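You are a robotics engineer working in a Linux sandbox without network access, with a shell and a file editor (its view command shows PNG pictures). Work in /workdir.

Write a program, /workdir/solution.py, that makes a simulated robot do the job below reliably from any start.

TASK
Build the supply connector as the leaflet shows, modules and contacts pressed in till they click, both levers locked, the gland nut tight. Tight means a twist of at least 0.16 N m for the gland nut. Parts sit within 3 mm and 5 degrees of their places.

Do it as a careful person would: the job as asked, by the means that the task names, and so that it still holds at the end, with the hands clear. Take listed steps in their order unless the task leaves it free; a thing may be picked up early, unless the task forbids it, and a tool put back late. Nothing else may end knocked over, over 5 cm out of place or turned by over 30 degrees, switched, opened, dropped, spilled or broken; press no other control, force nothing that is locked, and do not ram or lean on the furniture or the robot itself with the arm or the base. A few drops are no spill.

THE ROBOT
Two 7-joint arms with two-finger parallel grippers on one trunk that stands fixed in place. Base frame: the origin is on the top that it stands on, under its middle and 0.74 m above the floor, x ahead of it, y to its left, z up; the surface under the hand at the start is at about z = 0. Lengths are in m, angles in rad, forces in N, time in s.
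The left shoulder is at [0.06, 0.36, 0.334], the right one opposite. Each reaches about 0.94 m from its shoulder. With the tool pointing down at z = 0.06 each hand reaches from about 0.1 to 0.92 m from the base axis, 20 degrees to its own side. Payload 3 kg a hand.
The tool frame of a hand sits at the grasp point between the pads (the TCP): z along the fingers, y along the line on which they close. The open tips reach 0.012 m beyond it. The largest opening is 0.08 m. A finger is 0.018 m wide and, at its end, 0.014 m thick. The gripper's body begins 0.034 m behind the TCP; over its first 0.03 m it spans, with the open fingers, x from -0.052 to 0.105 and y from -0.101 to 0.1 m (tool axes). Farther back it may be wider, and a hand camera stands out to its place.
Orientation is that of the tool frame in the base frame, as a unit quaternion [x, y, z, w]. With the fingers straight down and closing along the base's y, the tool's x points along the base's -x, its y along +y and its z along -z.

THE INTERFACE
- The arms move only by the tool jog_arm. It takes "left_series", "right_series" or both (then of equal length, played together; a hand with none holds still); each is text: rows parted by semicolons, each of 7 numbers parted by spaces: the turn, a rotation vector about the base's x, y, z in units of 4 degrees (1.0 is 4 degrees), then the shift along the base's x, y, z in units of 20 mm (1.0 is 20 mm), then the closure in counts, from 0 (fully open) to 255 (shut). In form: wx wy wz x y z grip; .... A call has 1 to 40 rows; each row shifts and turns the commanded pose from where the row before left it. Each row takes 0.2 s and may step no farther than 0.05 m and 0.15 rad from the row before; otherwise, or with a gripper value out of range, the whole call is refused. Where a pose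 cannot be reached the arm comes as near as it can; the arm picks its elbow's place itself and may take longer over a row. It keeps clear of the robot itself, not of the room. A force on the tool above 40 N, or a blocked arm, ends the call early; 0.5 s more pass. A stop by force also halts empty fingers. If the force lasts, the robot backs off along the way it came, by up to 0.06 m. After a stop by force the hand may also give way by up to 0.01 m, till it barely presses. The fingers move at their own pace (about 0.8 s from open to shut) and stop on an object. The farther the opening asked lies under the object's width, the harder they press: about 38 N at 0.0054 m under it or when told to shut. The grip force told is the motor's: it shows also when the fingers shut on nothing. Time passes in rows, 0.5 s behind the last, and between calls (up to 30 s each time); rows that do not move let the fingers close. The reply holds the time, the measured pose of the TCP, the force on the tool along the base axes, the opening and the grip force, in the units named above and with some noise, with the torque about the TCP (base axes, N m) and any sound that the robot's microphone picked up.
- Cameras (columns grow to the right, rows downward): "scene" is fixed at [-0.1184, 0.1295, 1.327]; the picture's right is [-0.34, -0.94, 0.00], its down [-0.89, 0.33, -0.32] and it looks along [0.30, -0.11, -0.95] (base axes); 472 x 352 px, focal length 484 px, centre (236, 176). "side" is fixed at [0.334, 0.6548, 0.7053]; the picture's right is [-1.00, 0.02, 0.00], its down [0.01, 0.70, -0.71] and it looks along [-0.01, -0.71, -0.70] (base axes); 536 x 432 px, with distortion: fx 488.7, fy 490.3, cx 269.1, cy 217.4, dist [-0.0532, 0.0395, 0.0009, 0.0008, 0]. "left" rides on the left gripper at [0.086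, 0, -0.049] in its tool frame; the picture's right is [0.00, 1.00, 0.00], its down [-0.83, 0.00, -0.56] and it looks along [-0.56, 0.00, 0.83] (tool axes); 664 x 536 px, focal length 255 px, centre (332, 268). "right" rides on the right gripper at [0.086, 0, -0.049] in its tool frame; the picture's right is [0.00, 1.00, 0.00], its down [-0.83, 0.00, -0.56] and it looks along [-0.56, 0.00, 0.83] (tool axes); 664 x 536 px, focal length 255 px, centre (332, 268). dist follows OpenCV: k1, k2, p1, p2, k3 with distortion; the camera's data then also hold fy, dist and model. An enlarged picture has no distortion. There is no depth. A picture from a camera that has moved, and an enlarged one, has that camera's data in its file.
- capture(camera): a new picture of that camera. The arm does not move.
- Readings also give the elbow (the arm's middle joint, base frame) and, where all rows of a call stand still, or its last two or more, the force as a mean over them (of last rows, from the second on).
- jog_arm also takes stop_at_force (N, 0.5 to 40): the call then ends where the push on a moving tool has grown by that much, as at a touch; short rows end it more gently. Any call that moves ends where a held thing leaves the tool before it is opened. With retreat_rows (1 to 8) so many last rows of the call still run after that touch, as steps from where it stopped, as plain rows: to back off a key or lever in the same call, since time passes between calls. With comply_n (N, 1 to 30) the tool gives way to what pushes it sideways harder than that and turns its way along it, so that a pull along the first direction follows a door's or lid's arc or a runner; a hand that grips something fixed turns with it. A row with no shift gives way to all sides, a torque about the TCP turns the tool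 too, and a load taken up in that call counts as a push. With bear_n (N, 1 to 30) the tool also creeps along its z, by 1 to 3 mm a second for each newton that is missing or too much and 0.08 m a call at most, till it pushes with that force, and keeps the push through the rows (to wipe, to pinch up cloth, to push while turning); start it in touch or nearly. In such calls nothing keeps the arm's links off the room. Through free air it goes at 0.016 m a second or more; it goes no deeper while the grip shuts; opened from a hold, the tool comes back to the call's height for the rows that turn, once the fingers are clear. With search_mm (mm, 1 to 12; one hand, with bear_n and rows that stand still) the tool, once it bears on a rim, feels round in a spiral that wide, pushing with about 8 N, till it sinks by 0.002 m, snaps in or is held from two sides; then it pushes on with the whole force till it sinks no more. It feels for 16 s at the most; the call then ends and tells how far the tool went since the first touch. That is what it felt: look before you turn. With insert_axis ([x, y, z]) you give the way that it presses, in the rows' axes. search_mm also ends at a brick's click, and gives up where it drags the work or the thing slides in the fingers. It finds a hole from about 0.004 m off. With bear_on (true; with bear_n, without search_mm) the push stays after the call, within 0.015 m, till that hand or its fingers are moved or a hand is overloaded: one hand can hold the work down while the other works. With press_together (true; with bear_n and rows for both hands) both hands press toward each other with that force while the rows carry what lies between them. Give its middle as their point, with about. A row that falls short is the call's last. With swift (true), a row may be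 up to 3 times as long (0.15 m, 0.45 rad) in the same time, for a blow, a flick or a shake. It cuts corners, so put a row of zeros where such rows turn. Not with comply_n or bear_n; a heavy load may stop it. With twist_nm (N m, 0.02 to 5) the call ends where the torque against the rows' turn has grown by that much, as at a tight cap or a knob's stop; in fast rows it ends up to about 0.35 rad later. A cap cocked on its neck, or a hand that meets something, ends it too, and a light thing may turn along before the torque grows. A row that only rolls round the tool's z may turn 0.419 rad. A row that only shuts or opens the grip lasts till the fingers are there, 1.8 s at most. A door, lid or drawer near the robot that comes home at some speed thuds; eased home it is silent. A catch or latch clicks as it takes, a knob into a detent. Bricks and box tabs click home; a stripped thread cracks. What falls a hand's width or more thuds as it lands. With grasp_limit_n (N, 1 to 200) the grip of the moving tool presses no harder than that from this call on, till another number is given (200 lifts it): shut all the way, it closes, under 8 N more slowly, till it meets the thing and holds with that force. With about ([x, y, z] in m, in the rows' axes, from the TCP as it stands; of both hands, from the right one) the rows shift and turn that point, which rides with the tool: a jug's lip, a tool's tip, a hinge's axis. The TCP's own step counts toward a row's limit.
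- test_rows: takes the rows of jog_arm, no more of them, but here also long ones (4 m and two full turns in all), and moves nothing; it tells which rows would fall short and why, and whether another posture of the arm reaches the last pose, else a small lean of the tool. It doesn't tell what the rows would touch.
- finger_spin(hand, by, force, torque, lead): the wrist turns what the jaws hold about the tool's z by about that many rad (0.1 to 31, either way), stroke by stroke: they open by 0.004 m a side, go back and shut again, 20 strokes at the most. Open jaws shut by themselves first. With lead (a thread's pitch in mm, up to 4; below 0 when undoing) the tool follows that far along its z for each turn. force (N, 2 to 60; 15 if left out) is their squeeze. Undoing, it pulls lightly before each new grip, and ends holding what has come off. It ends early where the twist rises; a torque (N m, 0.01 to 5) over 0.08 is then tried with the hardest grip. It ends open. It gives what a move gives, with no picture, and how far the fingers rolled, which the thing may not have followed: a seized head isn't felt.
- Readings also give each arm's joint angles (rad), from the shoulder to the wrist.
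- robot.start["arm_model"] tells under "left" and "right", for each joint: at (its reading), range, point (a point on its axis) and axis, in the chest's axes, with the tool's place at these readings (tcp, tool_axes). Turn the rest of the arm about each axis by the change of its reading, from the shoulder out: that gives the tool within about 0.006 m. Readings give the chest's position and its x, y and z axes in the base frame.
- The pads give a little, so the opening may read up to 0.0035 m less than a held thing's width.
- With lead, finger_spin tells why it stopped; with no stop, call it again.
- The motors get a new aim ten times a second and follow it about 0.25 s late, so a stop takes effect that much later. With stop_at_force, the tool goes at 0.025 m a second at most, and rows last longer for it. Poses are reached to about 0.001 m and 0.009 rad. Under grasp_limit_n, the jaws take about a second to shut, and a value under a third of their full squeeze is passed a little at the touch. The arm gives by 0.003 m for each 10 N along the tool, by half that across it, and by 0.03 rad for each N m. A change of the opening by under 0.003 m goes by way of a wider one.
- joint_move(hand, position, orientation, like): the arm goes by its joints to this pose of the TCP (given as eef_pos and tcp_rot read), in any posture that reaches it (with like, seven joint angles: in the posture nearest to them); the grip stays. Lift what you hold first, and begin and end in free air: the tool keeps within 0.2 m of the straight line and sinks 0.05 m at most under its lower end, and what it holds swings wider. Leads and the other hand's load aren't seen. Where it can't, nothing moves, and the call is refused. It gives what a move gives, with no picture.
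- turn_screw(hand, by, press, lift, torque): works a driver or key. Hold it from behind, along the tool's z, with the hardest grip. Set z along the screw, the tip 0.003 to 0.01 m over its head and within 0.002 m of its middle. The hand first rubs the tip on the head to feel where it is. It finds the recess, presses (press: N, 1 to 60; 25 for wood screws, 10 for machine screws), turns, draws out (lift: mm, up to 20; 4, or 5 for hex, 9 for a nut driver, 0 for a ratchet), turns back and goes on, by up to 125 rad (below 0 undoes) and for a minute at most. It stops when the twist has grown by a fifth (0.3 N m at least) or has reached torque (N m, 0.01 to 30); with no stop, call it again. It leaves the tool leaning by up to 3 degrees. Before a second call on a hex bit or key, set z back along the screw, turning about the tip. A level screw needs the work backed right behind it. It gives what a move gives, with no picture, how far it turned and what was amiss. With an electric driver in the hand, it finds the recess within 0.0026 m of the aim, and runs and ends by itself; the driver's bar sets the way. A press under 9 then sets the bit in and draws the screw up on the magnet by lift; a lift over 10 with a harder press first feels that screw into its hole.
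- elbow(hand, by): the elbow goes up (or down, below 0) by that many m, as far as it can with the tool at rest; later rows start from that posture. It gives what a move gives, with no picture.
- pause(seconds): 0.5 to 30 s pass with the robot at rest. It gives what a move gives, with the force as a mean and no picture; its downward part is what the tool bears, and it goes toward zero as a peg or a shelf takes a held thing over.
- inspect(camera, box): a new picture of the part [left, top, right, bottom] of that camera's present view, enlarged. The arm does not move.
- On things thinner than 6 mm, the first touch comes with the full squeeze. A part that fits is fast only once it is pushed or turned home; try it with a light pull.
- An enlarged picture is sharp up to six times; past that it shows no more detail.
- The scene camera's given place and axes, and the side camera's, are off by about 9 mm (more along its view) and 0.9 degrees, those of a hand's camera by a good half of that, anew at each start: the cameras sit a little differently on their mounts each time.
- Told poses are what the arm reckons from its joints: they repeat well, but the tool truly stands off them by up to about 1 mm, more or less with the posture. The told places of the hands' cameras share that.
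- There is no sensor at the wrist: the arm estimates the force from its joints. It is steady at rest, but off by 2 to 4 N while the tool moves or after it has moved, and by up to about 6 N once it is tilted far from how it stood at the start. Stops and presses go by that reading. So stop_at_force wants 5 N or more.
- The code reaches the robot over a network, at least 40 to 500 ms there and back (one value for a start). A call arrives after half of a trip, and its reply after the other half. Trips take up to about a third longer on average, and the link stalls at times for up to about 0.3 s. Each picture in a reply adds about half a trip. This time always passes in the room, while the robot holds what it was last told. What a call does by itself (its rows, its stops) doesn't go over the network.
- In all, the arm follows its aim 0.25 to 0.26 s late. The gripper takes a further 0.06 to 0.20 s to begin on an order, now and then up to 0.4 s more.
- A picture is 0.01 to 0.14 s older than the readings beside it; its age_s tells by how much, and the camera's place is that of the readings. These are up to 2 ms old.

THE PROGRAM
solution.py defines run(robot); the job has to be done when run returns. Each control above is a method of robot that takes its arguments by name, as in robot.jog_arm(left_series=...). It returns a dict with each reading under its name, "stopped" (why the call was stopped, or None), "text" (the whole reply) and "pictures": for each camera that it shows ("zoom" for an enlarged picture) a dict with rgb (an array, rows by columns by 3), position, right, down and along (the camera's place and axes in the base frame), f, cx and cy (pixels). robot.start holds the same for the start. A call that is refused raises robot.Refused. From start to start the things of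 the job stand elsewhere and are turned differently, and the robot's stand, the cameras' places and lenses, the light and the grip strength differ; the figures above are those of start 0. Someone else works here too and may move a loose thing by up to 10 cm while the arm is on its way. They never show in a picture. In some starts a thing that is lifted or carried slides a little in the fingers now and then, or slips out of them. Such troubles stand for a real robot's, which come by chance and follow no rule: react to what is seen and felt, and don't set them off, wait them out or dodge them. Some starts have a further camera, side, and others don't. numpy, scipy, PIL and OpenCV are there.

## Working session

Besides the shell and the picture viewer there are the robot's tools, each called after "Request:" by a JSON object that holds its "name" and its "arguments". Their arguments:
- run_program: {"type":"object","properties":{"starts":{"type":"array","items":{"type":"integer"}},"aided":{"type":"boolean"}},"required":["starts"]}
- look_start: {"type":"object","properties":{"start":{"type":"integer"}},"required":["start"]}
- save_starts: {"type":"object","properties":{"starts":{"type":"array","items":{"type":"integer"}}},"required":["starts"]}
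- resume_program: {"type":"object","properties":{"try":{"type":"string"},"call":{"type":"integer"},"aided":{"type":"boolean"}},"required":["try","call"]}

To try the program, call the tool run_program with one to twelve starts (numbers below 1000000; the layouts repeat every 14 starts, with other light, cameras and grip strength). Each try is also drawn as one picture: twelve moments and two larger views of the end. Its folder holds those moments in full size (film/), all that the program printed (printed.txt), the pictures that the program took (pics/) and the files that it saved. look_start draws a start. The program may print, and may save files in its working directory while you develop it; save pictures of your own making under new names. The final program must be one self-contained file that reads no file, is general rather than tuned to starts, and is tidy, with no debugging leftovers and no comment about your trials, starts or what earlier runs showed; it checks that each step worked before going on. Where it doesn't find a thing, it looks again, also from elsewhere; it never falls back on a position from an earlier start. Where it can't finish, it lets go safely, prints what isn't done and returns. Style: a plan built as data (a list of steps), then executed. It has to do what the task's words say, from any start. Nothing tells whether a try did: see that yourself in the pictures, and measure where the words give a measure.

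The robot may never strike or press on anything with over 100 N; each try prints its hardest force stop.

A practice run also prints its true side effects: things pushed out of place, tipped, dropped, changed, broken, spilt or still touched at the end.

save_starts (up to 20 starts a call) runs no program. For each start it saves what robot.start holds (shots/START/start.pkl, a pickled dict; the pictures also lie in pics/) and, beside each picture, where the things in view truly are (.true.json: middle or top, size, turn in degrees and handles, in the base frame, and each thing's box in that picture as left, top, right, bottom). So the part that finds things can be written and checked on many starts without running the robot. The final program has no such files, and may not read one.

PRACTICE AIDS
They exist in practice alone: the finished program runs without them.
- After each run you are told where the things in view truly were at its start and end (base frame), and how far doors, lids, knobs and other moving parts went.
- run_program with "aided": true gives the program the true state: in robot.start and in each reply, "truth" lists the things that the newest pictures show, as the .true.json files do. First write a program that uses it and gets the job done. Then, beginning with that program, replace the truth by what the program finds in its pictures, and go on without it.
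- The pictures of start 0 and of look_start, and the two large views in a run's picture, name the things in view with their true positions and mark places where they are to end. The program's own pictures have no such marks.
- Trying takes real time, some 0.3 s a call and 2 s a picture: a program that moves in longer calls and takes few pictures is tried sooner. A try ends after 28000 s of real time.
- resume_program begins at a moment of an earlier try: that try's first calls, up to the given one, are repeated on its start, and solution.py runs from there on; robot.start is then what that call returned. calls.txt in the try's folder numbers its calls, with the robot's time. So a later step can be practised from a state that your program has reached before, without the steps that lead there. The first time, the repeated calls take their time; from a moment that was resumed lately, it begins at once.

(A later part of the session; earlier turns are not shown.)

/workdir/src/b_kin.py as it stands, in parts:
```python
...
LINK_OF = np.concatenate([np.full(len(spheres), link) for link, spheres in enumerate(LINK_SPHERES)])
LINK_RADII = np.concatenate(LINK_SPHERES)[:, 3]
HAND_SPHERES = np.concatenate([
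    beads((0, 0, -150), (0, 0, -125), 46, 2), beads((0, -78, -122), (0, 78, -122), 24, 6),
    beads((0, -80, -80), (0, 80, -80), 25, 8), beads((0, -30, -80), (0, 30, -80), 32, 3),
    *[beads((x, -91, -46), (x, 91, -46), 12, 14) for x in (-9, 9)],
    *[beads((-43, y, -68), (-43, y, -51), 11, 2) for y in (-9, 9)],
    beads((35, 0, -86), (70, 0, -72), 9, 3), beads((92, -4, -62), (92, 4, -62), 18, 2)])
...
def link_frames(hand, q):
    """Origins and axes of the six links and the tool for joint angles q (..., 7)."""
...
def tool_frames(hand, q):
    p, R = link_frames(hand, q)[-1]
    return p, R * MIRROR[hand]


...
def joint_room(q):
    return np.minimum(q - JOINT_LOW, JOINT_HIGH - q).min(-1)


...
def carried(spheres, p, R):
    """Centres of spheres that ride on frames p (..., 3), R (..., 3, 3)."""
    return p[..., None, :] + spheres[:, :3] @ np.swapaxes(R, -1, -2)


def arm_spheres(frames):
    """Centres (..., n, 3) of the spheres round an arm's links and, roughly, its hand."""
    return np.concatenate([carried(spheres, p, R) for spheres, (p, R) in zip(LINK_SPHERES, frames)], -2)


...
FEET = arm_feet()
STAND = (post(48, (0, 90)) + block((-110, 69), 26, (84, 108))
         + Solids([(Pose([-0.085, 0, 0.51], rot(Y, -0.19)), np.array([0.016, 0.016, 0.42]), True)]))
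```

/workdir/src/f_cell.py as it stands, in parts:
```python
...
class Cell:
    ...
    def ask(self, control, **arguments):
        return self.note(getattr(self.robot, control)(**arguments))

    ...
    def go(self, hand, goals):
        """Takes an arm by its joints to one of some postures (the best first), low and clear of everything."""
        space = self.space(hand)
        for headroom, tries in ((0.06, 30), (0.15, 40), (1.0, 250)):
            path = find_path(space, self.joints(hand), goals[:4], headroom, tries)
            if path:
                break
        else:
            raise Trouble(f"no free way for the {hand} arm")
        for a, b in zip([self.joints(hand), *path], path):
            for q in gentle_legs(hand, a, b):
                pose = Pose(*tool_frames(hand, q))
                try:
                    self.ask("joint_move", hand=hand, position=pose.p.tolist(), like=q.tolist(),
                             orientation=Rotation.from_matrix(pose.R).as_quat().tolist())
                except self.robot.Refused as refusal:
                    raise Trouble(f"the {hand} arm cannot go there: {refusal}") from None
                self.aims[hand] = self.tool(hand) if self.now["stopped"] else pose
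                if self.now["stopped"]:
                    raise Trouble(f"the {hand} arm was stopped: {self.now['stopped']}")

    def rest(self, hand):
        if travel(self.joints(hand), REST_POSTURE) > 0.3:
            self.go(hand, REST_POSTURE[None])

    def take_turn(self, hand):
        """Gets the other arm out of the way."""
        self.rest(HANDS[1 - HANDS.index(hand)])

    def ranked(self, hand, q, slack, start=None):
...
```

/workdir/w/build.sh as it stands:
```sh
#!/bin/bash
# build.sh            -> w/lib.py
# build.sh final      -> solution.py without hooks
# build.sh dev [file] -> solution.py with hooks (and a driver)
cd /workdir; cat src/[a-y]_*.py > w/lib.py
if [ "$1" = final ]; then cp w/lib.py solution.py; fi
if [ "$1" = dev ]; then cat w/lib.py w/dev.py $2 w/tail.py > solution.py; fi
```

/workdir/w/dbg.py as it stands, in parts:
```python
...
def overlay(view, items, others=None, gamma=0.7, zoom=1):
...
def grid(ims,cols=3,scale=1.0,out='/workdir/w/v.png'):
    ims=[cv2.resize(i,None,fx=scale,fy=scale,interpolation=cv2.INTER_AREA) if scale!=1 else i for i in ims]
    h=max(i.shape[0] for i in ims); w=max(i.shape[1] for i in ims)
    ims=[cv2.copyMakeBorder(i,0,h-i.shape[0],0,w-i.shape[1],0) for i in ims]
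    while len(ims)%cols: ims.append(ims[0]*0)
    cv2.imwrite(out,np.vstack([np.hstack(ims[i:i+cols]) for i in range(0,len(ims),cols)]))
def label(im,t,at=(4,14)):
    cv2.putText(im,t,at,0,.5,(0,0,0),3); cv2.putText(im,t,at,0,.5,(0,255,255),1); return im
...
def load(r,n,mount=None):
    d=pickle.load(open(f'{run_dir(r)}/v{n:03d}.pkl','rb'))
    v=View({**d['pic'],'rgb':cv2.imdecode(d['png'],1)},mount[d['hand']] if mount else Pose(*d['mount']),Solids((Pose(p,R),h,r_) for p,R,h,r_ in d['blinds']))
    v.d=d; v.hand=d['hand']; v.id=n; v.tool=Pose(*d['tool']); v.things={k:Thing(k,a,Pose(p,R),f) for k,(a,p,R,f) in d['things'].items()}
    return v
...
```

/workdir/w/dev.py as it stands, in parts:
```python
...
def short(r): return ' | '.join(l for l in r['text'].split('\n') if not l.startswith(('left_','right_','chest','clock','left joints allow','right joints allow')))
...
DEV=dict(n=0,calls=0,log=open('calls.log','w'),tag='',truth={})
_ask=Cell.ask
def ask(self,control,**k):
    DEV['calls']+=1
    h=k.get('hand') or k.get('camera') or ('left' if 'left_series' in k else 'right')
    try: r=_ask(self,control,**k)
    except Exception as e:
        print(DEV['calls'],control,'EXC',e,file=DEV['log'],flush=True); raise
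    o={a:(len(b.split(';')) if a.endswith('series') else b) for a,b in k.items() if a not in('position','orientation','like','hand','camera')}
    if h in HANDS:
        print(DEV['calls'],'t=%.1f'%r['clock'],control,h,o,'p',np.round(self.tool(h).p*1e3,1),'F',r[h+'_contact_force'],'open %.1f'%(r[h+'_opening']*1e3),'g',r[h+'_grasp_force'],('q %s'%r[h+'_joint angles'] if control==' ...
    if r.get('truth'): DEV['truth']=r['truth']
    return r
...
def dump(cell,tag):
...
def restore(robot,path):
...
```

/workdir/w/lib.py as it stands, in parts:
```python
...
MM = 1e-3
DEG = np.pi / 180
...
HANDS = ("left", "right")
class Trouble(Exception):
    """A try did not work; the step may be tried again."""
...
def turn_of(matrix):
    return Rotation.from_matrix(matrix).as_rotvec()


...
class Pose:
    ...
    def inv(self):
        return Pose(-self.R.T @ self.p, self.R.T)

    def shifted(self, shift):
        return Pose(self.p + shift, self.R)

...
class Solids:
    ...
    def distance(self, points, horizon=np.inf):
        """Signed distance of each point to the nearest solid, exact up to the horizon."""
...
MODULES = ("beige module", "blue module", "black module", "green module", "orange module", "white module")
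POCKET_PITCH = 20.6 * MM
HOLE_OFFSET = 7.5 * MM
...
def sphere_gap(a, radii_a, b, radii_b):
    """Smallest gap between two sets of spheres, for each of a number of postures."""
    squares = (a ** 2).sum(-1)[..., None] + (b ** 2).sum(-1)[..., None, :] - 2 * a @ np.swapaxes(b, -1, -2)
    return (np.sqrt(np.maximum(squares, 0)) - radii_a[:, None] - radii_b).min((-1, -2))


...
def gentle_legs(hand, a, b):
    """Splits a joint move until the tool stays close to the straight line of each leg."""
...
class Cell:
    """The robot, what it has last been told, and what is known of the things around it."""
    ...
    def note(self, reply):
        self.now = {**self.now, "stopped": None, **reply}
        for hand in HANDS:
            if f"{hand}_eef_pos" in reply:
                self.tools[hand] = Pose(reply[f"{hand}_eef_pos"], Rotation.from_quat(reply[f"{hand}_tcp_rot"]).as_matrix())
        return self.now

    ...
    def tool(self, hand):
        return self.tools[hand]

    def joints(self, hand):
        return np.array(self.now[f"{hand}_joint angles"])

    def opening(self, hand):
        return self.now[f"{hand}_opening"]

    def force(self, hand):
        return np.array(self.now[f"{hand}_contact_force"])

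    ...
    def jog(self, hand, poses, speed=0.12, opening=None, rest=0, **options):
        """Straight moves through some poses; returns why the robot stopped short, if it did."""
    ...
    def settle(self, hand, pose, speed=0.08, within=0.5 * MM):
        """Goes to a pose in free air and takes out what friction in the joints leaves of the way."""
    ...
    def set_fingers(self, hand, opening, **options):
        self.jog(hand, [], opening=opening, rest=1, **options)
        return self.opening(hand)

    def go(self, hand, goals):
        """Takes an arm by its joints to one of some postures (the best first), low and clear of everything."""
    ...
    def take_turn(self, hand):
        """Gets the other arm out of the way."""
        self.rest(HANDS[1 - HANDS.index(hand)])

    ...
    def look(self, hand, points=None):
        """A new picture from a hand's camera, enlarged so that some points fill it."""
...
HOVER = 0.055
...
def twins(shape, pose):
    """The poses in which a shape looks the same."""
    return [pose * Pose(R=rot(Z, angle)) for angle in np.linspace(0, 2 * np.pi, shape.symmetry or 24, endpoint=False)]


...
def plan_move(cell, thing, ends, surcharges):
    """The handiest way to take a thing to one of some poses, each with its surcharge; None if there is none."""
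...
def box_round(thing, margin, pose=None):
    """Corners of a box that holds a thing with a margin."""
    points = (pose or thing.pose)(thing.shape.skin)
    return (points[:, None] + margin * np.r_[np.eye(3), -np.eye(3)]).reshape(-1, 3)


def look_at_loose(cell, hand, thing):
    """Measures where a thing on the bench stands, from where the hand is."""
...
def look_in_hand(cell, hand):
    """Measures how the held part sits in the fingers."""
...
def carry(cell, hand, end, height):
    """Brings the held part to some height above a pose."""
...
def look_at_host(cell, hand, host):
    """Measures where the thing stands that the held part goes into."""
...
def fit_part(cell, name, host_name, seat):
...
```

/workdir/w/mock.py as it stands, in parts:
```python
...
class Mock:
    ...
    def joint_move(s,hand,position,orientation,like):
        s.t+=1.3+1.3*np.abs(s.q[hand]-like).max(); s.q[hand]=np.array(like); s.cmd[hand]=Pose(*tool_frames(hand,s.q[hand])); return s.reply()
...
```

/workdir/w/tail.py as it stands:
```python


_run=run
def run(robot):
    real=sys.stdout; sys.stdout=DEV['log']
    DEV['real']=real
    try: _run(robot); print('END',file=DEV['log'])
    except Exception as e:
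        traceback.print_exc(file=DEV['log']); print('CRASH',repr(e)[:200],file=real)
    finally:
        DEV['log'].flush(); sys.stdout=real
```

```bash
cd /workdir && python - <<'E'
s=open('w/dev.py').read()
s=s.replace("""        print(DEV['calls'],control,'EXC',e,file=DEV['log'],flush=True); raise
""","""        print('EXC',DEV['calls'],control,e,file=DEV['log'],flush=True)
        if control=='joint_move': print('EXC from',self.joints(h).tolist(),'to',np.round(k['like'],3).tolist(),gaps(self,h,np.linspace(self.joints(h),k['like'],30)),file=DEV['log'],flush=True)
        raise
""")
s=s.replace("_ask=Cell.ask\n","""def gaps(cell,h,q):
    c=arm_spheres(link_frames(h,q)); T=tool_frames(h,q); o=HANDS[1-HANDS.index(h)]; oc=arm_spheres(link_frames(o,cell.joints(o)))
    f=lambda a:'%d@%d'%(a.min()*1e3,a.argmin()); out=''
    for nm,S in (('feet',FEET),('stand',STAND)):
        d=S.distance(c)-LINK_RADII
        out+=' %s links %s hand %s'%(nm,[f(d[:,LINK_OF==k].min(1)) for k in range(2,6)],f((S.distance(carried(HAND_SPHERES,*T))-HAND_SPHERES[:,3]).min(1)))
    g=lambda i,j:f(sphere_gap(c[:,LINK_OF==i],LINK_RADII[LINK_OF==i],c[:,LINK_OF==j],LINK_RADII[LINK_OF==j]))
    return out+' other '+f(sphere_gap(c[:,LINK_OF>0],LINK_RADII[LINK_OF>0],oc,LINK_RADII))+' self %s'%{(i,j):g(i,j) for i,j in ((0,5),(0,6),(1,4),(1,5),(1,6),(2,6),(4,6))}+' room '+f(joint_room(q))
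_ask=Cell.ask
""")
open('w/dev.py','w').write(s)
E
cat > w/e5.py <<'E'

STEPS=[('frame','housing',Pose([0,0,.040]))]+[(m,'frame',Pose([0,(2.5-i)*POCKET_PITCH,.003])) for i,m in enumerate(MODULES)]
STEPS+=[('contact','black module',Pose([HOLE_OFFSET,0,.022])),('contact2','black module',Pose([-HOLE_OFFSET,0,.022])),('gasket','housing',Pose([0,0,.036])),('hood','housing',Pose([0,0,.042]))]
def run(robot):
    cell=restore(robot,'/workdir/runs/022_start0/s5.pkl')
    for i,s in list(enumerate(STEPS))[5:]:
        dump(cell,i); fit_part(cell,*s)
    dump(cell,'end')
E
w/build.sh dev w/e5.py; sed -n 146,150p runs/022_start0/calls.txt | cut -c1-200
```

```text
146 270.3 s jog_arm
147 272.1 s jog_arm
148 272.6 s inspect
149 276.1 s jog_arm
150 279.2 s joint_move
```

Request:
{"name": "resume_program", "arguments": {"try": "022_start0", "call": 148, "aided": true}}

```text
start 0: the program ran to its end; ended at 289 s after 9 calls; force stops 0; side effects: x1 motor is still touched; picture: runs/023_start0/film.png
truly, at the start (base frame, m): module frame middle [0.367, 0.086, 0.009], turned -79.0 degrees; red gasket middle [0.216, -0.255, 0.013], turned -95.0 degrees; connector hood middle [0.449, -0.334, 0.04], turned -97.0 degrees; blue gland plug middle [0.35, -0.139, 0.012], turned -155.0 degrees; beige signal module middle [0.371, 0.259, 0.018], turned 15.0 degrees; blue air module middle [0.131, -0.084, 0.018], turned -38.0 degrees; black power module middle [0.263, 0.19, 0.018], turned 6.0 degrees; green data module middle [0.234, 0.285, 0.022], turned 26.0 degrees; orange motor module middle [0.039, 0.22, 0.018], turned -63.0 degrees; white coax module middle [0.446, 0.172, 0.018], turned -126.0 degrees; power contact middle [0.323, -0.054, 0.017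], turned 4.0 degrees; power contact middle [0.062, -0.139, 0.017], turned 33.0 degrees; gland nut middle [0.349, -0.339, 0.013], turned -115.0 degrees; connector leaflet middle [0.624, 0.056, 0.133], turned -77.0 degrees; contact rack middle [0.37, -0.065, 0.009], turned -90.0 degrees
truly, at the end (base frame, m): module frame middle [0.255, 0.025, 0.049], turned -90.0 degrees; red gasket middle [0.216, -0.255, 0.013], turned -95.0 degrees; connector hood middle [0.449, -0.334, 0.04], turned -97.0 degrees; blue gland plug middle [0.35, -0.139, 0.012], turned -155.0 degrees; beige signal module middle [0.255, 0.072, 0.061], turned 90.0 degrees; blue air module middle [0.255, 0.052, 0.061], turned 89.0 degrees; black power module middle [0.255, 0.031, 0.061], turned 90.0 degrees; green data module middle [0.255, 0.011, 0.061], turned 90.0 degrees; orange motor module middle [0.038, 0.221, 0.073], turned -65.0 degrees; white coax module middle [0.446, 0.172, 0.018], turned -126.0 degrees; power contact middle [0.323, -0.054, 0.017], turned 4.0 degrees; power contact middle [0.062, -0.139, 0.017], turned 33.0 degrees; gland nut middle [0.349, -0.339, 0.013], turned -115.0 degrees; left locking lever middle [0.255, 0.123, 0.027], turned to 48.0 degrees (shut 0.0, open 48.0); module tray middle [0.255, 0.351, 0.006], turned -87.0 degrees; right locking lever middle [0.255, -0.083, 0.027], turned to 48.0 degrees (shut 0.0, open 48.0)
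truly, parts that move: left locking lever turns from 0 (shut) to 48 (open) degrees: 48 at the start, 48 to 48 on the way, 48 at the end; right locking lever turns from 0 (shut) to 48 (open) degrees: 48 at the start, 48 to 48 on the way, 48 at the end
CRASH Trouble('the right arm cannot go there: it found no way there; nothing moved')
```

```bash
cd /workdir && grep EXC runs/023_start0/calls.log; grep 'joint_move' runs/022_start0/calls.log | sed -n '1,100p' | tail -4 | cut -c1-200
```

```text
EXC 157 joint_move it found no way there; nothing moved
EXC from [0.672, 0.752, 0.726, 2.161, -1.548, 0.082, 0.667] to [-0.06, 0.291, 0.789, 2.525, -2.28, -0.183, 1.418]  feet links ['291@0', '362@0', '210@0', '141@0'] hand 55@0 stand links ['231@0', '229@0', '57@0', '108@0'] hand 59@17 other 56@0 self {(0, 5): '234@29', (0, 6): '229@29', (1, 4): '136@29', (1, 5): '147@29', (1, 6): '185@29', (2, 6): '318@29', (4, 6): '19@23'} room 393@29
135 t=251.6 joint_move right {} p [233.9  10.1 155.6] F [-0.1, 1.1, 0.4] open 29.2 g 37.7 q [0.354, 0.152, 0.826, 2.4, -0.276, 1.065, 0.293] 
136 t=253.9 joint_move right {} p [254.1   9.8 125.1] F [-0.4, -0.4, 0.2] open 29.2 g 38.0 q [0.216, 0.063, 0.852, 2.663, -0.129, 0.45, -0.38] 
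150 t=279.2 joint_move right {} p [ 39.5 219.1  85.7] F [0.8, -0.5, 2.9] open 46.4 g 0.0 q [0.644, 0.763, 0.747, 2.171, -1.518, 0.089, 0.609] 
157 joint_move EXC it found no way there; nothing moved
```

```bash
cd /workdir && cat > w/e6.py <<'E'

def run(robot):
    cell=Cell(robot); out=[]
    h='right'
    def mv(q):
        P=Pose(*tool_frames(h,q))
        try: cell.note(robot.joint_move(hand=h,position=P.p.tolist(),like=q.tolist(),orientation=Rotation.from_matrix(P.R).as_quat().tolist()))
        except robot.Refused as e: return str(e)[:50]
        return np.abs(cell.joints(h)-q).max()
    base=np.array([0.5,-0.1,0,1.5,0,0.6,0])
    mv(base)
    for q7 in np.arange(-3.5,2.1,0.5):
        q=base.copy(); q[6]=q7; mv(q)
        for q6 in np.arange(0.3,-0.56,-0.05):
            q[5]=q6; r=mv(q)
            if isinstance(r,str) or r>0.03: break
        print('W q7 %.1f q6 %.2f'%(q7,q6),r,cell.joints(h),re.findall(r"\(4, 6\): '(-?\d+)",gaps(cell,h,q[None])),cell.now['stopped'])
        q[5]=.6; mv(q)
import re
E
w/build.sh dev w/e6.py
```

```text
(no output)
```

Request:
{"name": "run_program", "arguments": {"starts": [0], "aided": true}}

```text
start 0: the program ran to its end; ended at 128 s after 82 calls; force stops 0; side effects: none; picture: runs/024_start0/film.png
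truly, at the start (base frame, m): module frame middle [0.367, 0.086, 0.009], turned -79.0 degrees; red gasket middle [0.216, -0.255, 0.013], turned -95.0 degrees; connector hood middle [0.449, -0.334, 0.04], turned -97.0 degrees; blue gland plug middle [0.35, -0.139, 0.012], turned -155.0 degrees; beige signal module middle [0.371, 0.259, 0.018], turned 15.0 degrees; blue air module middle [0.131, -0.084, 0.018], turned -38.0 degrees; black power module middle [0.263, 0.19, 0.018], turned 6.0 degrees; green data module middle [0.234, 0.285, 0.022], turned 26.0 degrees; orange motor module middle [0.039, 0.22, 0.018], turned -63.0 degrees; white coax module middle [0.446, 0.172, 0.018], turned -126.0 degrees; power contact middle [0.323, -0.054, 0.017], turned 4.0 degrees; power contact middle [0.062, -0.139, 0.017], turned 33.0 degrees; gland nut middle [0.349, -0.339, 0.013], turned -115.0 degrees; connector leaflet middle [0.624, 0.056, 0.133], turned -77.0 degrees; contact rack middle [0.37, -0.065, 0.009], turned -90.0 degrees
truly, at the end (base frame, m): module frame middle [0.367, 0.086, 0.009], turned -79.0 degrees; red gasket middle [0.216, -0.255, 0.013], turned -95.0 degrees; connector hood middle [0.449, -0.334, 0.04], turned -97.0 degrees; blue gland plug middle [0.35, -0.139, 0.012], turned -155.0 degrees; beige signal module middle [0.371, 0.259, 0.018], turned 15.0 degrees; blue air module middle [0.131, -0.084, 0.018], turned -38.0 degrees; black power module middle [0.263, 0.19, 0.018], turned 6.0 degrees; green data module middle [0.234, 0.285, 0.022], turned 26.0 degrees; orange motor module middle [0.039, 0.22, 0.018], turned -63.0 degrees; white coax module middle [0.446, 0.172, 0.018], turned -126.0 degrees; power contact middle [0.323, -0.054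, 0.017], turned 4.0 degrees; power contact middle [0.062, -0.139, 0.017], turned 33.0 degrees; gland nut middle [0.349, -0.339, 0.013], turned -115.0 degrees; connector leaflet middle [0.624, 0.056, 0.133], turned -77.0 degrees
```

```bash
cd /workdir && grep -v '^[0-9 ]' runs/024_start0/calls.log | cut -c1-200
```

```text
W q7 -3.5 q6 -0.20 0.033 [ 0.501 -0.099 -0.007  1.501 -0.033 -0.202 -3.468] ['19'] None
W q7 -3.0 q6 -0.15 0.03899999999999998 [ 0.461 -0.099  0.033  1.499 -0.014 -0.147 -2.978] ['19'] None
W q7 -2.5 q6 0.30 0.03899999999999998 [ 0.461 -0.101  0.037  1.503  0.019  0.298 -2.515] ['19'] None
W q7 -2.0 q6 0.30 0.07200000000000001 [ 0.428 -0.101  0.068  1.499  0.019  0.3   -2.014] ['19'] None
W q7 -1.5 q6 0.30 0.10399999999999998 [ 0.396 -0.101  0.098  1.499  0.037  0.304 -1.524] ['18'] None
W q7 -1.0 q6 0.30 0.139 [ 0.361 -0.101  0.129  1.499  0.038  0.302 -1.026] ['11'] None
W q7 -0.5 q6 -0.15 0.031000000000000028 [ 0.469 -0.103  0.028  1.503  0.003 -0.147 -0.496] ['19'] None
W q7 0.0 q6 0.30 0.064 [ 0.436 -0.099  0.059  1.499  0.023  0.305 -0.019] ['19'] None
W q7 0.5 q6 0.30 0.10599999999999998 [ 0.394 -0.099  0.098  1.496  0.033  0.307  0.475] ['19'] None
W q7 1.0 q6 -0.55 0.02400000000000002 [ 0.476 -0.098  0.021  1.497 -0.002 -0.553  1.004] ['19'] None
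W q7 1.5 q6 0.30 0.07600000000000001 [ 0.424 -0.099  0.07   1.496  0.017  0.307  1.491] ['19'] None
W q7 2.0 q6 0.30 0.123 [ 0.377 -0.101  0.115  1.497  0.024  0.304  1.991] ['11'] None
END
```

```bash
cd /workdir && cat > w/e6.py <<'E'

def run(robot):
    cell=restore(robot,'/workdir/runs/022_start0/s5.pkl')
    h='right'
    def mv(q):
        P=Pose(*tool_frames(h,q))
        try: cell.note(robot.joint_move(hand=h,position=P.p.tolist(),like=q.tolist(),orientation=Rotation.from_matrix(P.R).as_quat().tolist()))
        except robot.Refused as e: return str(e)[:50]
        return cell.joints(h)-q
    a=np.array([0.672, 0.752, 0.726, 2.161, -1.548, 0.082, 0.667]); b=np.array([-0.06, 0.291, 0.789, 2.525, -2.28, -0.183, 1.418])
    for s in (0.9,.8,.7,.6,.5,.4,.3,.2,.1):
        r=mv(a+(b-a)*s); print('W',s,r)
        if not isinstance(r,str): break
    for s in np.arange(s+.1,1.01,.1):
        q=a+(b-a)*s; P=Pose(*tool_frames(h,q)); T=cell.tool(h)
        r=robot.test_rows(right_series=' '.join('%f'%x for x in (*turn_of(P.R@T.R.T)/4/DEG,*(P.p-T.p)/.02,255)))
        print('W',s,r['text'][:150],mv(q),P.p)
E
w/build.sh dev w/e6.py
```

```text
(no output)
```

Request:
{"name": "resume_program", "arguments": {"try": "022_start0", "call": 156, "aided": true}}

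```text
start 0: the program ran to its end; ended at 295 s after 6 calls; force stops 0; side effects: x1 motor is still touched; picture: runs/025_start0/film.png
truly, at the start (base frame, m): module frame middle [0.367, 0.086, 0.009], turned -79.0 degrees; red gasket middle [0.216, -0.255, 0.013], turned -95.0 degrees; connector hood middle [0.449, -0.334, 0.04], turned -97.0 degrees; blue gland plug middle [0.35, -0.139, 0.012], turned -155.0 degrees; beige signal module middle [0.371, 0.259, 0.018], turned 15.0 degrees; blue air module middle [0.131, -0.084, 0.018], turned -38.0 degrees; black power module middle [0.263, 0.19, 0.018], turned 6.0 degrees; green data module middle [0.234, 0.285, 0.022], turned 26.0 degrees; orange motor module middle [0.039, 0.22, 0.018], turned -63.0 degrees; white coax module middle [0.446, 0.172, 0.018], turned -126.0 degrees; power contact middle [0.323, -0.054, 0.017], turned 4.0 degrees; power contact middle [0.062, -0.139, 0.017], turned 33.0 degrees; gland nut middle [0.349, -0.339, 0.013], turned -115.0 degrees; connector leaflet middle [0.624, 0.056, 0.133], turned -77.0 degrees; contact rack middle [0.37, -0.065, 0.009], turned -90.0 degrees
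truly, at the end (base frame, m): module frame middle [0.255, 0.025, 0.049], turned -90.0 degrees; red gasket middle [0.216, -0.255, 0.013], turned -95.0 degrees; connector hood middle [0.449, -0.334, 0.04], turned -97.0 degrees; blue gland plug middle [0.35, -0.139, 0.012], turned -155.0 degrees; beige signal module middle [0.255, 0.072, 0.061], turned 90.0 degrees; blue air module middle [0.255, 0.052, 0.061], turned 89.0 degrees; black power module middle [0.255, 0.031, 0.061], turned 90.0 degrees; green data module middle [0.255, 0.011, 0.061], turned 90.0 degrees; orange motor module middle [0.254, -0.012, 0.114], turned -90.0 degrees; white coax module middle [0.446, 0.172, 0.018], turned -126.0 degrees; power contact middle [0.323, -0.054, 0.017], turned 4.0 degrees; power contact middle [0.062, -0.139, 0.017], turned 33.0 degrees; gland nut middle [0.349, -0.339, 0.013], turned -115.0 degrees; right locking lever middle [0.255, -0.083, 0.027], turned to 48.0 degrees (shut 0.0, open 48.0); left locking lever middle [0.255, 0.123, 0.027], turned to 48.0 degrees (shut 0.0, open 48.0); contact rack middle [0.37, -0.065, 0.009], turned -90.0 degrees
truly, parts that move: right locking lever turns from 0 (shut) to 48 (open) degrees: 48 at the start, 48 to 48 on the way, 48 at the end; left locking lever turns from 0 (shut) to 48 (open) degrees: 48 at the start, 48 to 48 on the way, 48 at the end
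```

```bash
cd /workdir && grep -v '^[0-9 ]' runs/025_start0/calls.log | cut -c1-300
```

```text
W 0.9 it found no way there; nothing moved
W 0.8 [-0.0304  0.0028  0.0176  0.0208  0.0806  0.008  -0.0928]
W 0.9 every row is in reach [-0.0512  0.0049  0.0273  0.0364  0.1388  0.0115 -0.1649] [0.2421 0.0213 0.1272]
W 1.0 every row is in reach [-0.038 -0.01   0.002  0.055  0.219  0.005 -0.249] [ 0.254  -0.0107  0.1266]
END
```

```bash
cd /workdir && python - <<'E'
s=open('src/f_cell.py').read()
a=s.index("        for a, b in zip([self.joints(hand), *path], path):")
b=s.index("    def rest(self, hand):")
s=s[:a]+'''        for a, b in zip([self.joints(hand), *path], path):
            for q in gentle_legs(hand, a, b):
                self.swing(hand, q)

    def swing(self, hand, q, splits=3):
        """One joint move; where the robot finds no way for it, two shorter ones."""
        pose = Pose(*tool_frames(hand, q))
        try:
            self.ask("joint_move", hand=hand, position=pose.p.tolist(), like=q.tolist(),
                     orientation=Rotation.from_matrix(pose.R).as_quat().tolist())
        except self.robot.Refused as refusal:
            if not splits:
                raise Trouble(f"the {hand} arm cannot go there: {refusal}") from None
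            self.swing(hand, (self.joints(hand) + q) / 2, splits - 1)
            self.swing(hand, q, splits - 1)
        self.aims[hand] = self.tool(hand) if self.now["stopped"] else pose
        if self.now["stopped"]:
            raise Trouble(f"the {hand} arm was stopped: {self.now['stopped']}")

'''+s[b:]
open('src/f_cell.py','w').write(s)
s=open('w/dev.py').read()
s=s.replace("('q %s'%r[h+'_joint angles'] if control=='joint_move' else '')","('q %s drift %.2f'%(r[h+'_joint angles'],np.abs(self.joints(h)-k['like']).max()) if control=='joint_move' else '')")
open('w/dev.py','w').write(s)
E
w/build.sh dev w/e5.py
```

```text
(no output)
```

Request:
{"name": "resume_program", "arguments": {"try": "022_start0", "call": 148, "aided": true}}

```text
start 0: the program ran to its end; ended at 530 s after 122 calls; force stops 1, the hardest at 43 N; side effects: x1 gasket is still touched; picture: runs/026_start0/film.png
truly, at the start (base frame, m): module frame middle [0.367, 0.086, 0.009], turned -79.0 degrees; red gasket middle [0.216, -0.255, 0.013], turned -95.0 degrees; connector hood middle [0.449, -0.334, 0.04], turned -97.0 degrees; blue gland plug middle [0.35, -0.139, 0.012], turned -155.0 degrees; beige signal module middle [0.371, 0.259, 0.018], turned 15.0 degrees; blue air module middle [0.131, -0.084, 0.018], turned -38.0 degrees; black power module middle [0.263, 0.19, 0.018], turned 6.0 degrees; green data module middle [0.234, 0.285, 0.022], turned 26.0 degrees; orange motor module middle [0.039, 0.22, 0.018], turned -63.0 degrees; white coax module middle [0.446, 0.172, 0.018], turned -126.0 degrees; power contact middle [0.323, -0.054, 0.017], turned 4.0 degrees; power contact middle [0.062, -0.139, 0.017], turned 33.0 degrees; gland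 nut middle [0.349, -0.339, 0.013], turned -115.0 degrees; connector leaflet middle [0.624, 0.056, 0.133], turned -77.0 degrees; contact rack middle [0.37, -0.065, 0.009], turned -90.0 degrees
truly, at the end (base frame, m): module frame middle [0.255, 0.023, 0.049], turned -90.0 degrees; red gasket middle [0.256, 0.01, 0.095], turned 90.0 degrees; connector hood middle [0.449, -0.334, 0.04], turned -97.0 degrees; blue gland plug middle [0.35, -0.139, 0.012], turned -155.0 degrees; beige signal module middle [0.255, 0.071, 0.061], turned 90.0 degrees; blue air module middle [0.255, 0.05, 0.061], turned 89.0 degrees; black power module middle [0.255, 0.029, 0.061], turned 90.0 degrees; green data module middle [0.255, 0.009, 0.061], turned 90.0 degrees; orange motor module middle [0.255, -0.012, 0.064], turned -90.0 degrees; white coax module middle [0.256, -0.032, 0.061], turned 90.0 degrees; power contact middle [0.263, 0.029, 0.08], turned -45.0 degrees; power contact middle [0.248, 0.029, 0.08], turned 150.0 degrees; gland nut middle [0.349, -0.339, 0.013], turned -115.0 degrees; right locking lever middle [0.255, -0.083, 0.027], turned to 48.0 degrees (shut 0.0, open 48.0); left locking lever middle [0.255, 0.123, 0.027], turned to 48.0 degrees (shut 0.0, open 48.0); contact rack middle [0.37, -0.065, 0.009], turned -90.0 degrees
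truly, parts that move: right locking lever turns from 0 (shut) to 48 (open) degrees: 48 at the start, 48 to 48 on the way, 48 at the end; left locking lever turns from 0 (shut) to 48 (open) degrees: 48 at the start, 48 to 48 on the way, 48 at the end
CRASH Trouble('the left hand was stopped: stopped in row 6 (left hand): the force on the tool passed its limit at 43 N (the readings are from after the stop); the commanded pose is now the measured one')
```

```bash
cd /workdir && grep -v '^[0-9 ]' runs/026_start0/calls.log | cut -c1-170; grep -o 'drift [0-9.]*' runs/026_start0/calls.log | sort | tail -3
```

```text
STATE 5 call 148
move orange module right [ 0.    1.75 30.03] yaw 90.00 tilt 150.00 1.5707963267948966 0.046 [254.03 -11.1   45.87] yaw 179.52 tilt 0.00
loose orange module [ 38.34 222.27   0.  ] yaw -153.64 tilt 0.00 moved [-0.6596  2.2715  0.    ] 0.4685256192777807 139.1830913655363
gripped 29.5 (np.float64(0.0009099965969378463), np.float64(0.005397032834374784))
held orange module moved [ 0.6691 -0.5113 -2.1731] [ 0.0606 -4.1703 -0.2432] 0.6768990574629774 119.07763501911133
EXC 157 joint_move it found no way there; nothing moved
EXC from [0.654, 0.761, 0.738, 2.166, -1.503, 0.086, 0.606] to [-0.069, 0.293, 0.794, 2.526, -2.276, -0.186, 1.419]  feet links ['290@0', '361@0', '211@0', '140@0'] hand 
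held orange module moved [ 0.0682  0.041  -0.0615] [-0.0435  0.1172 -0.1991] 0.6127984572097289 119.07867522129996
host frame [255.17  21.72  40.57] yaw 0.06 tilt 0.00 moved [0.8843 1.9162 0.0282] 0.5863825648818681 198.30097568674313
held orange module moved [ 0.093  -0.0153 -0.0536] [0.0293 0.0446 0.0676] 0.6263293995022696 120.04077011609638
host frame [254.97  21.61  40.67] yaw 0.12 tilt 0.00 moved [0.6848 1.8102 0.13  ] 0.5772086587740213 200.4912309015848
in True [ 0.391   0.2683 13.5976] [ 0.4 -0.7  2. ]
seated orange module [255.18  -8.62  54.54] yaw -179.36 tilt 0.00 [ 0.1493  0.6723 10.8696] 0.27095315741184794
STATE 6 call 169
move white module left [ 0.   0.  30.5] yaw 90.00 tilt 180.00 0.0 0.046 [253.86 -31.7   43.54] yaw -0.48 tilt 0.00
loose white module [445.32 171.47   0.  ] yaw 143.36 tilt 0.00 moved [-0.6771 -0.5297  0.    ] 0.606367801733854 140.15833044225516
gripped 29.5 (np.float64(0.00042850989535167235), np.float64(0.002981413000836832))
held white module moved [ 0.3831 -0.2321 -1.3042] [ 0.004  -0.7838  0.1806] 0.63084955584483 141.66927405179263
held white module moved [ 0.0882 -0.0043 -0.0427] [-0.0419  0.0757 -0.0676] 0.6758527724011568 141.61689681715552
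host frame [254.78  19.23  39.94] yaw -0.42 tilt 0.00 moved [ 0.4972 -0.5681 -0.6046] 0.6379152640957978 96.97298658645596
held white module moved [-0.1993 -0.065   0.067 ] [ 0.0941 -0.1853  0.1714] 0.5273376924382033 121.59621745959623
host frame [254.22  20.3   41.63] yaw -0.19 tilt 0.00 moved [-0.0645  0.4974  1.0866] 0.49260090744435797 62.00487195538761
in True [-0.2969  0.106   2.2621] [ 0.8 -0.3 -1.2]
bear [ 0.5031 -0.694  -0.8379] [-1.2  2.2 20.2] heard: snap
held white module moved [ 4.3957 -0.0292 -1.1916] [-0.1986 -1.8012  0.1489] 0.3537914095800243 103.0271857777496
seated white module [253.52 -30.23  49.84] yaw -0.53 tilt 0.00 [-0.5275  0.9774  5.208 ] 0.3860716810196757
STATE 7 call 200
move contact right [ 0.   0.  31.5] yaw -90.00 tilt 180.00 0.0 0.027 [260.99  30.96  65.67] yaw 0.02 tilt 0.00
loose contact [322.53 -53.5    0.  ] yaw 48.98 tilt 0.00 moved [-0.4672  0.5039  0.    ] 0.5773562676897762 54.39253528036149
gripped 10.1 (np.float64(0.0008475369928490365), np.float64(0.004520797817338325))
held contact moved [ 0.617  -0.3572 -0.9613] [-0.6311 -1.0603 -0.0002] 0.4407401007760335 59.07061116545148
held contact moved [ 0.8927  0.032  -0.7166] [-0.0933 -0.8763  0.0032] 0.4827184103701074 48.305663676427606
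host black module [255.55  30.39  43.77] yaw 0.01 tilt 0.00 moved [ 2.0582 -0.5684  0.098 ] 0.5782233459267354 91.9741026483756
held contact moved [ 0.1937 -0.0255 -0.1138] [ 0.1119 -0.0876 -0.0026] 0.5490930742231631 49.69289672542514
host black module [255.39  30.73  43.46] yaw -0.10 tilt 0.00 moved [ 1.8996 -0.2307 -0.2171] 0.5716865431465593 89.28900167548835
in True [0.0169 0.2503 2.3029] [-0.5 -0.7 -0.3]
bear [ 0.6169  1.3503 -4.0971] [-4.3 -2.7 24.6] heard: snap
held contact moved [-2.9971 -0.0164 -1.2235] [-0.2102 -1.3238 -0.0089] 0.5586315073187467 32.94985905361244
seated contact [263.24  30.92  65.8 ] yaw -0.10 tilt 0.00 [0.342  0.2032 0.3393] 0.5464038131782696
STATE 8 call 226
move contact2 left [ 0.   0.  31.5] yaw -90.00 tilt 180.00 0.0 0.027 [245.99  30.96  65.67] yaw -89.98 tilt 0.00
loose contact2 [  60.39 -139.02    0.  ] yaw 152.61 tilt 0.00 moved [-1.6075 -0.0249  0.    ] 0.537353550142363 55.2640341964542
gripped 10.1 (np.float64(0.0005340711550974364), np.float64(0.002600865456414466))
held contact2 moved [-2.3589  0.5148  0.0426] [-0.4114  3.3681  0.0167] 0.44200053477951273 52.36962263274121
held contact2 moved [ 3.3409 -0.1659 -1.7819] [-0.0296 -5.9948 -0.0119] 0.5228486366203113 50.421895854818885
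host black module [255.66  31.18  43.38] yaw -0.03 tilt 0.00 moved [ 2.1612  0.2153 -0.2892] 0.6415118797944549 82.75134689009803
held contact2 moved [-2.8608 -0.0917  1.593 ] [-0.6267  6.0991 -0.0014] 0.511477368074095 59.772194978258895
host black module [255.37  31.38  43.4 ] yaw -0.08 tilt 0.00 moved [ 1.8741  0.4212 -0.2694] 0.6183244045294445 79.68321901753534
in True [ 0.2772 -0.5668  2.6843] [ 0.7 -0.4 -0.6]
bear [ 1.8772 -1.4668 -5.3157] [-0.4  4.4 22.2] heard: snap
held contact2 moved [-5.5066  0.0836 -0.3569] [ 0.5431  0.5976 -0.0388] 0.5470344896861489 31.301444075147156
seated contact2 [247.75  29.37  62.52] yaw -90.08 tilt 0.00 [-0.117  -2.024  -2.8809] 0.5724197346604559
STATE 9 call 253
move gasket left [ 0. 20. 13.] yaw -90.00 tilt 180.00 0.5 0.0732 [255.3   20.2   36.35] yaw 180.00 tilt 0.00
loose gasket [ 214.94 -255.7    10.  ] yaw -5.08 tilt 0.00 moved [-1.0585 -0.7037 -0.    ] 0.6286548316956784 266.13516261880125
gripped 25.9 (np.float64(0.0006482168471448025), np.float64(0.0044912424348615065))
held gasket moved [-1.3485  0.8263  4.6001] [ 0.1442 -6.1428  0.0098] 0.09335656948228103 214.0511740064918
held gasket moved [ 5.7035 -0.3797  3.5999] [ 0.2932 -1.4217 -0.0511] 0.2795227456119309 194.93999085182338
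host housing [254.78  19.76   0.31] yaw -0.48 tilt 0.00 moved [-0.5197 -0.4424 -0.035 ] 0.5793654463951866 305.5462361105036
Traceback (most recent call last):
<run_path>.Trouble: the left hand was stopped: stopped in row 6 (left hand): the force on the tool passed its limit at 43 N (the readings are from after the stop); the co
drift 0.08
drift 0.11
drift 0.20
```

```bash
cd /workdir/w && cat t13.py; ls ../runs/026_start0/v*.pkl | tail -5; python - <<'E'
from dbg import *
n=sorted(glob.glob('/workdir/runs/026_start0/v*.pkl'))
ids=[int(x[-7:-4]) for x in n[-4:]]
grid([label(overlay(load('026',i),[]),str(i)) for i in ids],2,0.9)
E
```

```text
from dbg import *
import sys
r=sys.argv[1]; ims=[]
for n in map(int,sys.argv[2].split(',')):
    v=load(r,n); nx=load(r,min(n+1,count(r))); tool=v.told*CAMERA.inv(); items=[]
    ld=nx.d['load'] or v.d['load']
    if v.d['load']: items.append((v.things[ld[0]].shape,tool*Pose(*ld[1:])))
    if v.d['caller'][-1]!='look_in_hand': items+=[(t.shape,t.pose) for k,t in nx.things.items() if not(ld and k==ld[0] and v.d['load']) and v.holds(t.middle)]
    others=sum((t.solids() for k,t in nx.things.items() if not(v.d['load'] and k==ld[0])),Solids())
    if v.d['load']: others+=items[0][0].solids.placed(items[0][1])
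    ims.append(label(overlay(v,items,others),'%d %s'%(n,v.d['caller'][-1])))
grid(ims,3 if len(ims)<10 else 4,1 if len(ims)<10 else .72)
../runs/026_start0/v077.pkl
../runs/026_start0/v078.pkl
../runs/026_start0/v079.pkl
../runs/026_start0/v080.pkl
../runs/026_start0/v081.pkl
```

View /workdir/w/v.png

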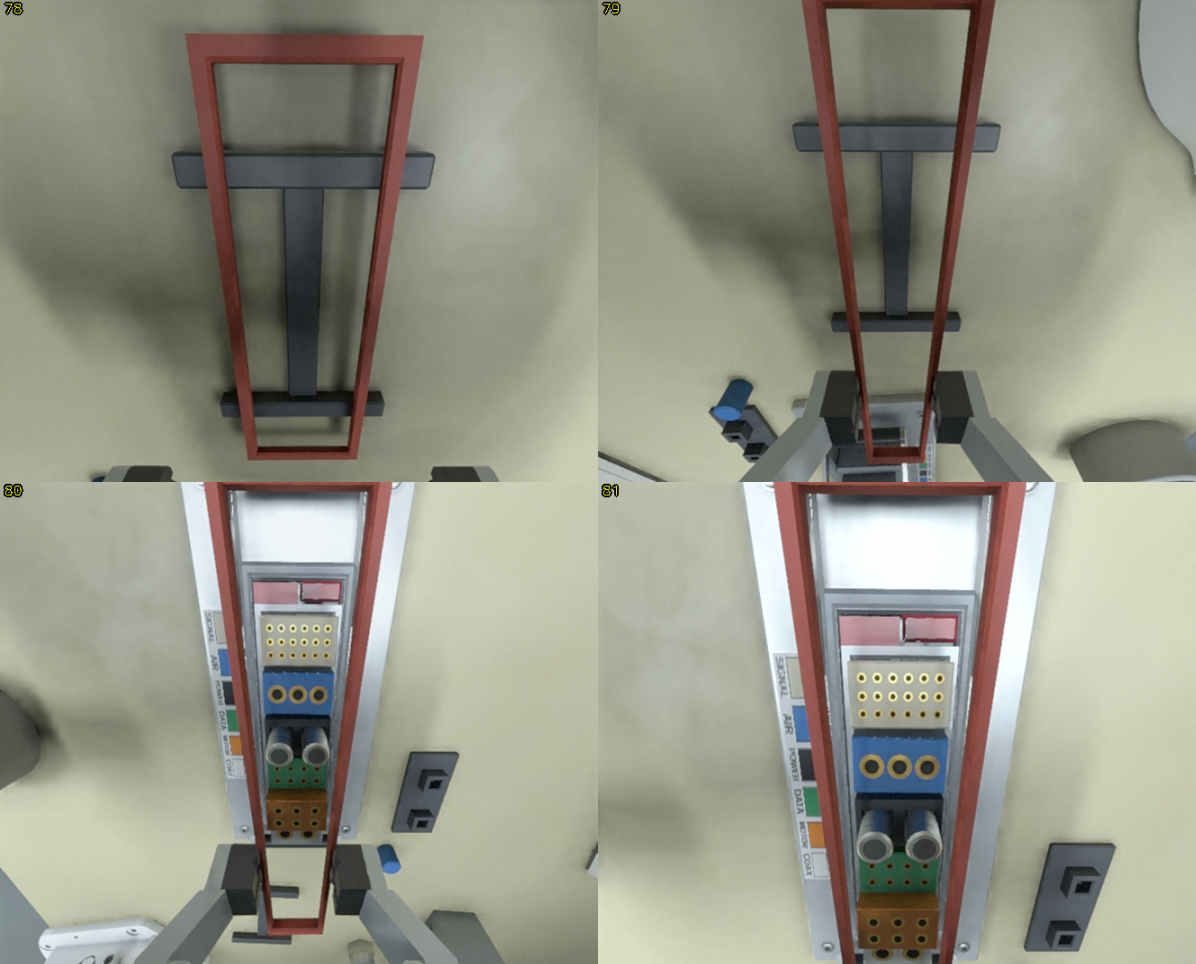

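```bash
cd /workdir && head -3 runs/026_start0/calls.txt; tail -2 runs/026_start0/calls.txt; tail -32 runs/026_start0/calls.log | grep -E '^[0-9]' | tail -3 | cut -c1-150; cat > w/e6.py <<'E'

def run(robot):
    cell=restore(robot,'/workdir/runs/026_start0/s9.pkl')
    thing=cell.things['gasket']; host=cell.things['housing']; seat=Pose([0,0,.036])
    move=plan_move(cell,thing,twins(thing.shape,host.pose*seat),np.zeros(2)); hand=move.hand
    cell.take_turn(hand); cell.set_fingers(hand, move.opening); cell.go(hand, move.postures)
    thing.pose = move.start
    thing.pose = look_at_loose(cell, hand, thing).pose
    grip = thing.pose * move.grasp.tool
    cell.settle(hand, grip.shifted(Z * HOVER * 0.7), within=0.6 * MM)
    cell.jog(hand, [grip], 0.025, stop_at_force=8)
    dump(cell,'g')
    for lim in (5,3,2,1.5,1):
        w=cell.set_fingers(hand,0,grasp_limit_n=lim); print('W',lim,w,cell.now[hand+'_grasp_force'],short(cell.now))
        for k in range(2): cell.jog(hand,[],rest=5); print('W',lim,cell.opening(hand),cell.now[hand+'_grasp_force'],short(cell.now))
        cell.look(hand,box_round(thing,.01))
        if lim>1: cell.set_fingers(hand,0.063)
    cell.loads[hand] = thing, cell.tool(hand).inv() * thing.pose
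    cell.jog(hand, [grip.shifted(Z * HOVER)], 0.05)
    look_in_hand(cell, hand)
    carry(cell,hand,move.end,.08)
    seat = Pose(seat.p, host.pose.R.T @ move.end.R)
    for height in (66,25,16):
        look_in_hand(cell, hand)
        host_pose = look_at_host(cell, hand, host)
        home = host_pose * seat * cell.loads[hand][1].inv()
        cell.settle(hand, home.shifted(Z * height * MM), 0.06)
    dump(cell,'h')
    for height in (10,5,0):
        cell.jog(hand, [home.shifted(Z * height*MM)], 0.01, stop_at_force=8); print('W',(cell.tool(hand).p - home.p) * 1e3, cell.force(hand),cell.opening(hand),short(cell.now))
        look_in_hand(cell, hand)
    cell.set_fingers(hand,.066); cell.loads[hand]=None
    cell.jog(hand, [cell.aims[hand].shifted(Z * 0.06)], 0.08)
    thing.pose=host_pose*seat
    cell.look(hand,box_round(thing,.01))
    dump(cell,'i')
E
w/build.sh dev w/e6.py
```

```text
1 1.0 s jog_arm
2 2.6 s jog_arm
3 5.2 s joint_move
268 527.4 s inspect
269 529.8 s jog_arm
268 t=526.1 inspect left {'box': [34, 0, 634, 484]} p [254.5   0.6 132.3] F [-0.6, -1.7, -0.6] open 25.9 g 37.6  
269 t=526.1 inspect left {'box': [107, 0, 555, 361]} p [253.8   0.8 132.3] F [-0.6, -1.7, -0.6] open 25.9 g 37.6  
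270 t=529.8 jog_arm left {'left_series': 8} p [255.5 -10.6  95.4] F [0.1, -0.9, 1.3] open 26.6 g 38.2  stops so far: 1, the hardest at 43 N | stopped 
```

Request:
{"name": "resume_program", "arguments": {"try": "026_start0", "call": 253, "aided": true}}

```text
start 0: the program ran to its end; ended at 597 s after 56 calls; force stops 0; side effects: none; picture: runs/027_start0/film.png
truly, at the start (base frame, m): module frame middle [0.367, 0.086, 0.009], turned -79.0 degrees; red gasket middle [0.216, -0.255, 0.013], turned -95.0 degrees; connector hood middle [0.449, -0.334, 0.04], turned -97.0 degrees; blue gland plug middle [0.35, -0.139, 0.012], turned -155.0 degrees; beige signal module middle [0.371, 0.259, 0.018], turned 15.0 degrees; blue air module middle [0.131, -0.084, 0.018], turned -38.0 degrees; black power module middle [0.263, 0.19, 0.018], turned 6.0 degrees; green data module middle [0.234, 0.285, 0.022], turned 26.0 degrees; orange motor module middle [0.039, 0.22, 0.018], turned -63.0 degrees; white coax module middle [0.446, 0.172, 0.018], turned -126.0 degrees; power contact middle [0.323, -0.054, 0.017], turned 4.0 degrees; power contact middle [0.062, -0.139, 0.017], turned 33.0 degrees; gland nut middle [0.349, -0.339, 0.013], turned -115.0 degrees; connector leaflet middle [0.624, 0.056, 0.133], turned -77.0 degrees; contact rack middle [0.37, -0.065, 0.009], turned -90.0 degrees
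truly, at the end (base frame, m): module frame middle [0.255, 0.024, 0.049], turned -90.0 degrees; red gasket middle [0.255, 0.027, 0.045], turned 90.0 degrees; connector hood middle [0.449, -0.334, 0.04], turned -97.0 degrees; blue gland plug middle [0.35, -0.139, 0.012], turned -155.0 degrees; beige signal module middle [0.255, 0.072, 0.061], turned 90.0 degrees; blue air module middle [0.255, 0.051, 0.061], turned 89.0 degrees; black power module middle [0.255, 0.03, 0.061], turned 90.0 degrees; green data module middle [0.255, 0.01, 0.061], turned 90.0 degrees; orange motor module middle [0.255, -0.009, 0.068], turned -90.0 degrees; white coax module middle [0.255, -0.031, 0.061], turned 90.0 degrees; power contact middle [0.263, 0.031, 0.08], turned -45.0 degrees; power contact middle [0.248, 0.031, 0.08], turned 151.0 degrees; gland nut middle [0.349, -0.339, 0.013], turned -115.0 degrees; right locking lever middle [0.255, -0.083, 0.027], turned to 48.0 degrees (shut 0.0, open 48.0); left locking lever middle [0.255, 0.123, 0.027], turned to 48.0 degrees (shut 0.0, open 48.0); contact rack middle [0.37, -0.065, 0.009], turned -90.0 degrees
truly, parts that move: right locking lever turns from 0 (shut) to 48 (open) degrees: 48 at the start, 48 to 48 on the way, 48 at the end; left locking lever turns from 0 (shut) to 48 (open) degrees: 48 at the start, 48 to 48 on the way, 48 at the end
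```

```bash
cd /workdir && grep -v '^[0-9 ]' runs/027_start0/calls.log | cut -c1-230
```

```text
loose gasket [ 214.77 -255.71   10.  ] yaw -5.12 tilt 0.00 moved [-1.2339 -0.7123  0.    ] 0.6288332019783952 267.90691654767375
STATE g call 261
W 5 0.0335 5.0 
W 5 0.0335 5.1 
W 5 0.0335 4.8 
W 3 0.0385 2.6 
W 3 0.0385 2.5 
W 3 0.0385 2.2 
W 2 0.04 2.1 
W 2 0.04 2.1 
W 2 0.04 1.9 
W 1.5 0.0428 1.5 
W 1.5 0.0428 1.8 
W 1.5 0.0428 1.7 
W 1 0.0479 2.1 
W 1 0.0396 2.4 
W 1 0.0396 2.2 
held gasket moved [0.3709 0.3941 4.9266] [0.1302 1.0414 0.2403] 0.32208490359643827 232.79549979286182
held gasket moved [ 0.5616 -0.012   0.001 ] [ 0.0206  0.1298 -0.042 ] 0.35329121015744447 215.11966680677938
host housing [254.9   19.92   0.22] yaw -0.46 tilt 0.00 moved [-0.3958 -0.2823 -0.1294] 0.5883097853770274 420.44509136287434
held gasket moved [-9.1636  0.0011 -0.2459] [ 0.3978 -0.3396  0.0291] 0.31062540532676935 251.5922981562358
host housing [254.62  19.72   0.66] yaw -0.51 tilt 0.00 moved [-0.6752 -0.4792  0.3166] 0.5332758995094041 336.4673822706461
held gasket moved [ 1.6166 -0.206  -5.3541] [-0.1217 -0.2808  0.0799] 0.39094190122059774 273.90997539657303
host housing [254.02  20.     0.81] yaw -0.56 tilt 0.00 moved [-1.2837 -0.2     0.4676] 0.6031510940940007 187.22378958236004
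STATE h call 300
W [ 0.1168 -0.2035 10.1362] [ 0.4 -0.5 -0.2] 0.0569 
held gasket moved [ 5.2994 -0.3492  3.5373] [ 0.1666 10.3938 -0.0539] 0.4612297561265613 132.8024384381855
W [ 0.0168 -0.4035  6.4362] [-0.1 -1.7  4.8] 0.0572 
held gasket moved [-0.0271  0.4311 -0.1342] [-0.6099  0.233   0.2144] 0.4733436141459649 111.03070117654325
W [-0.0832 -0.7035  2.4362] [-1.8 -2.5  7.8] 0.0572 
held gasket moved [-0.0705 -0.1143 -0.8237] [-0.0766  0.1605  0.0125] 0.5089497848442521 105.49319128881069
STATE i call 309
END
```

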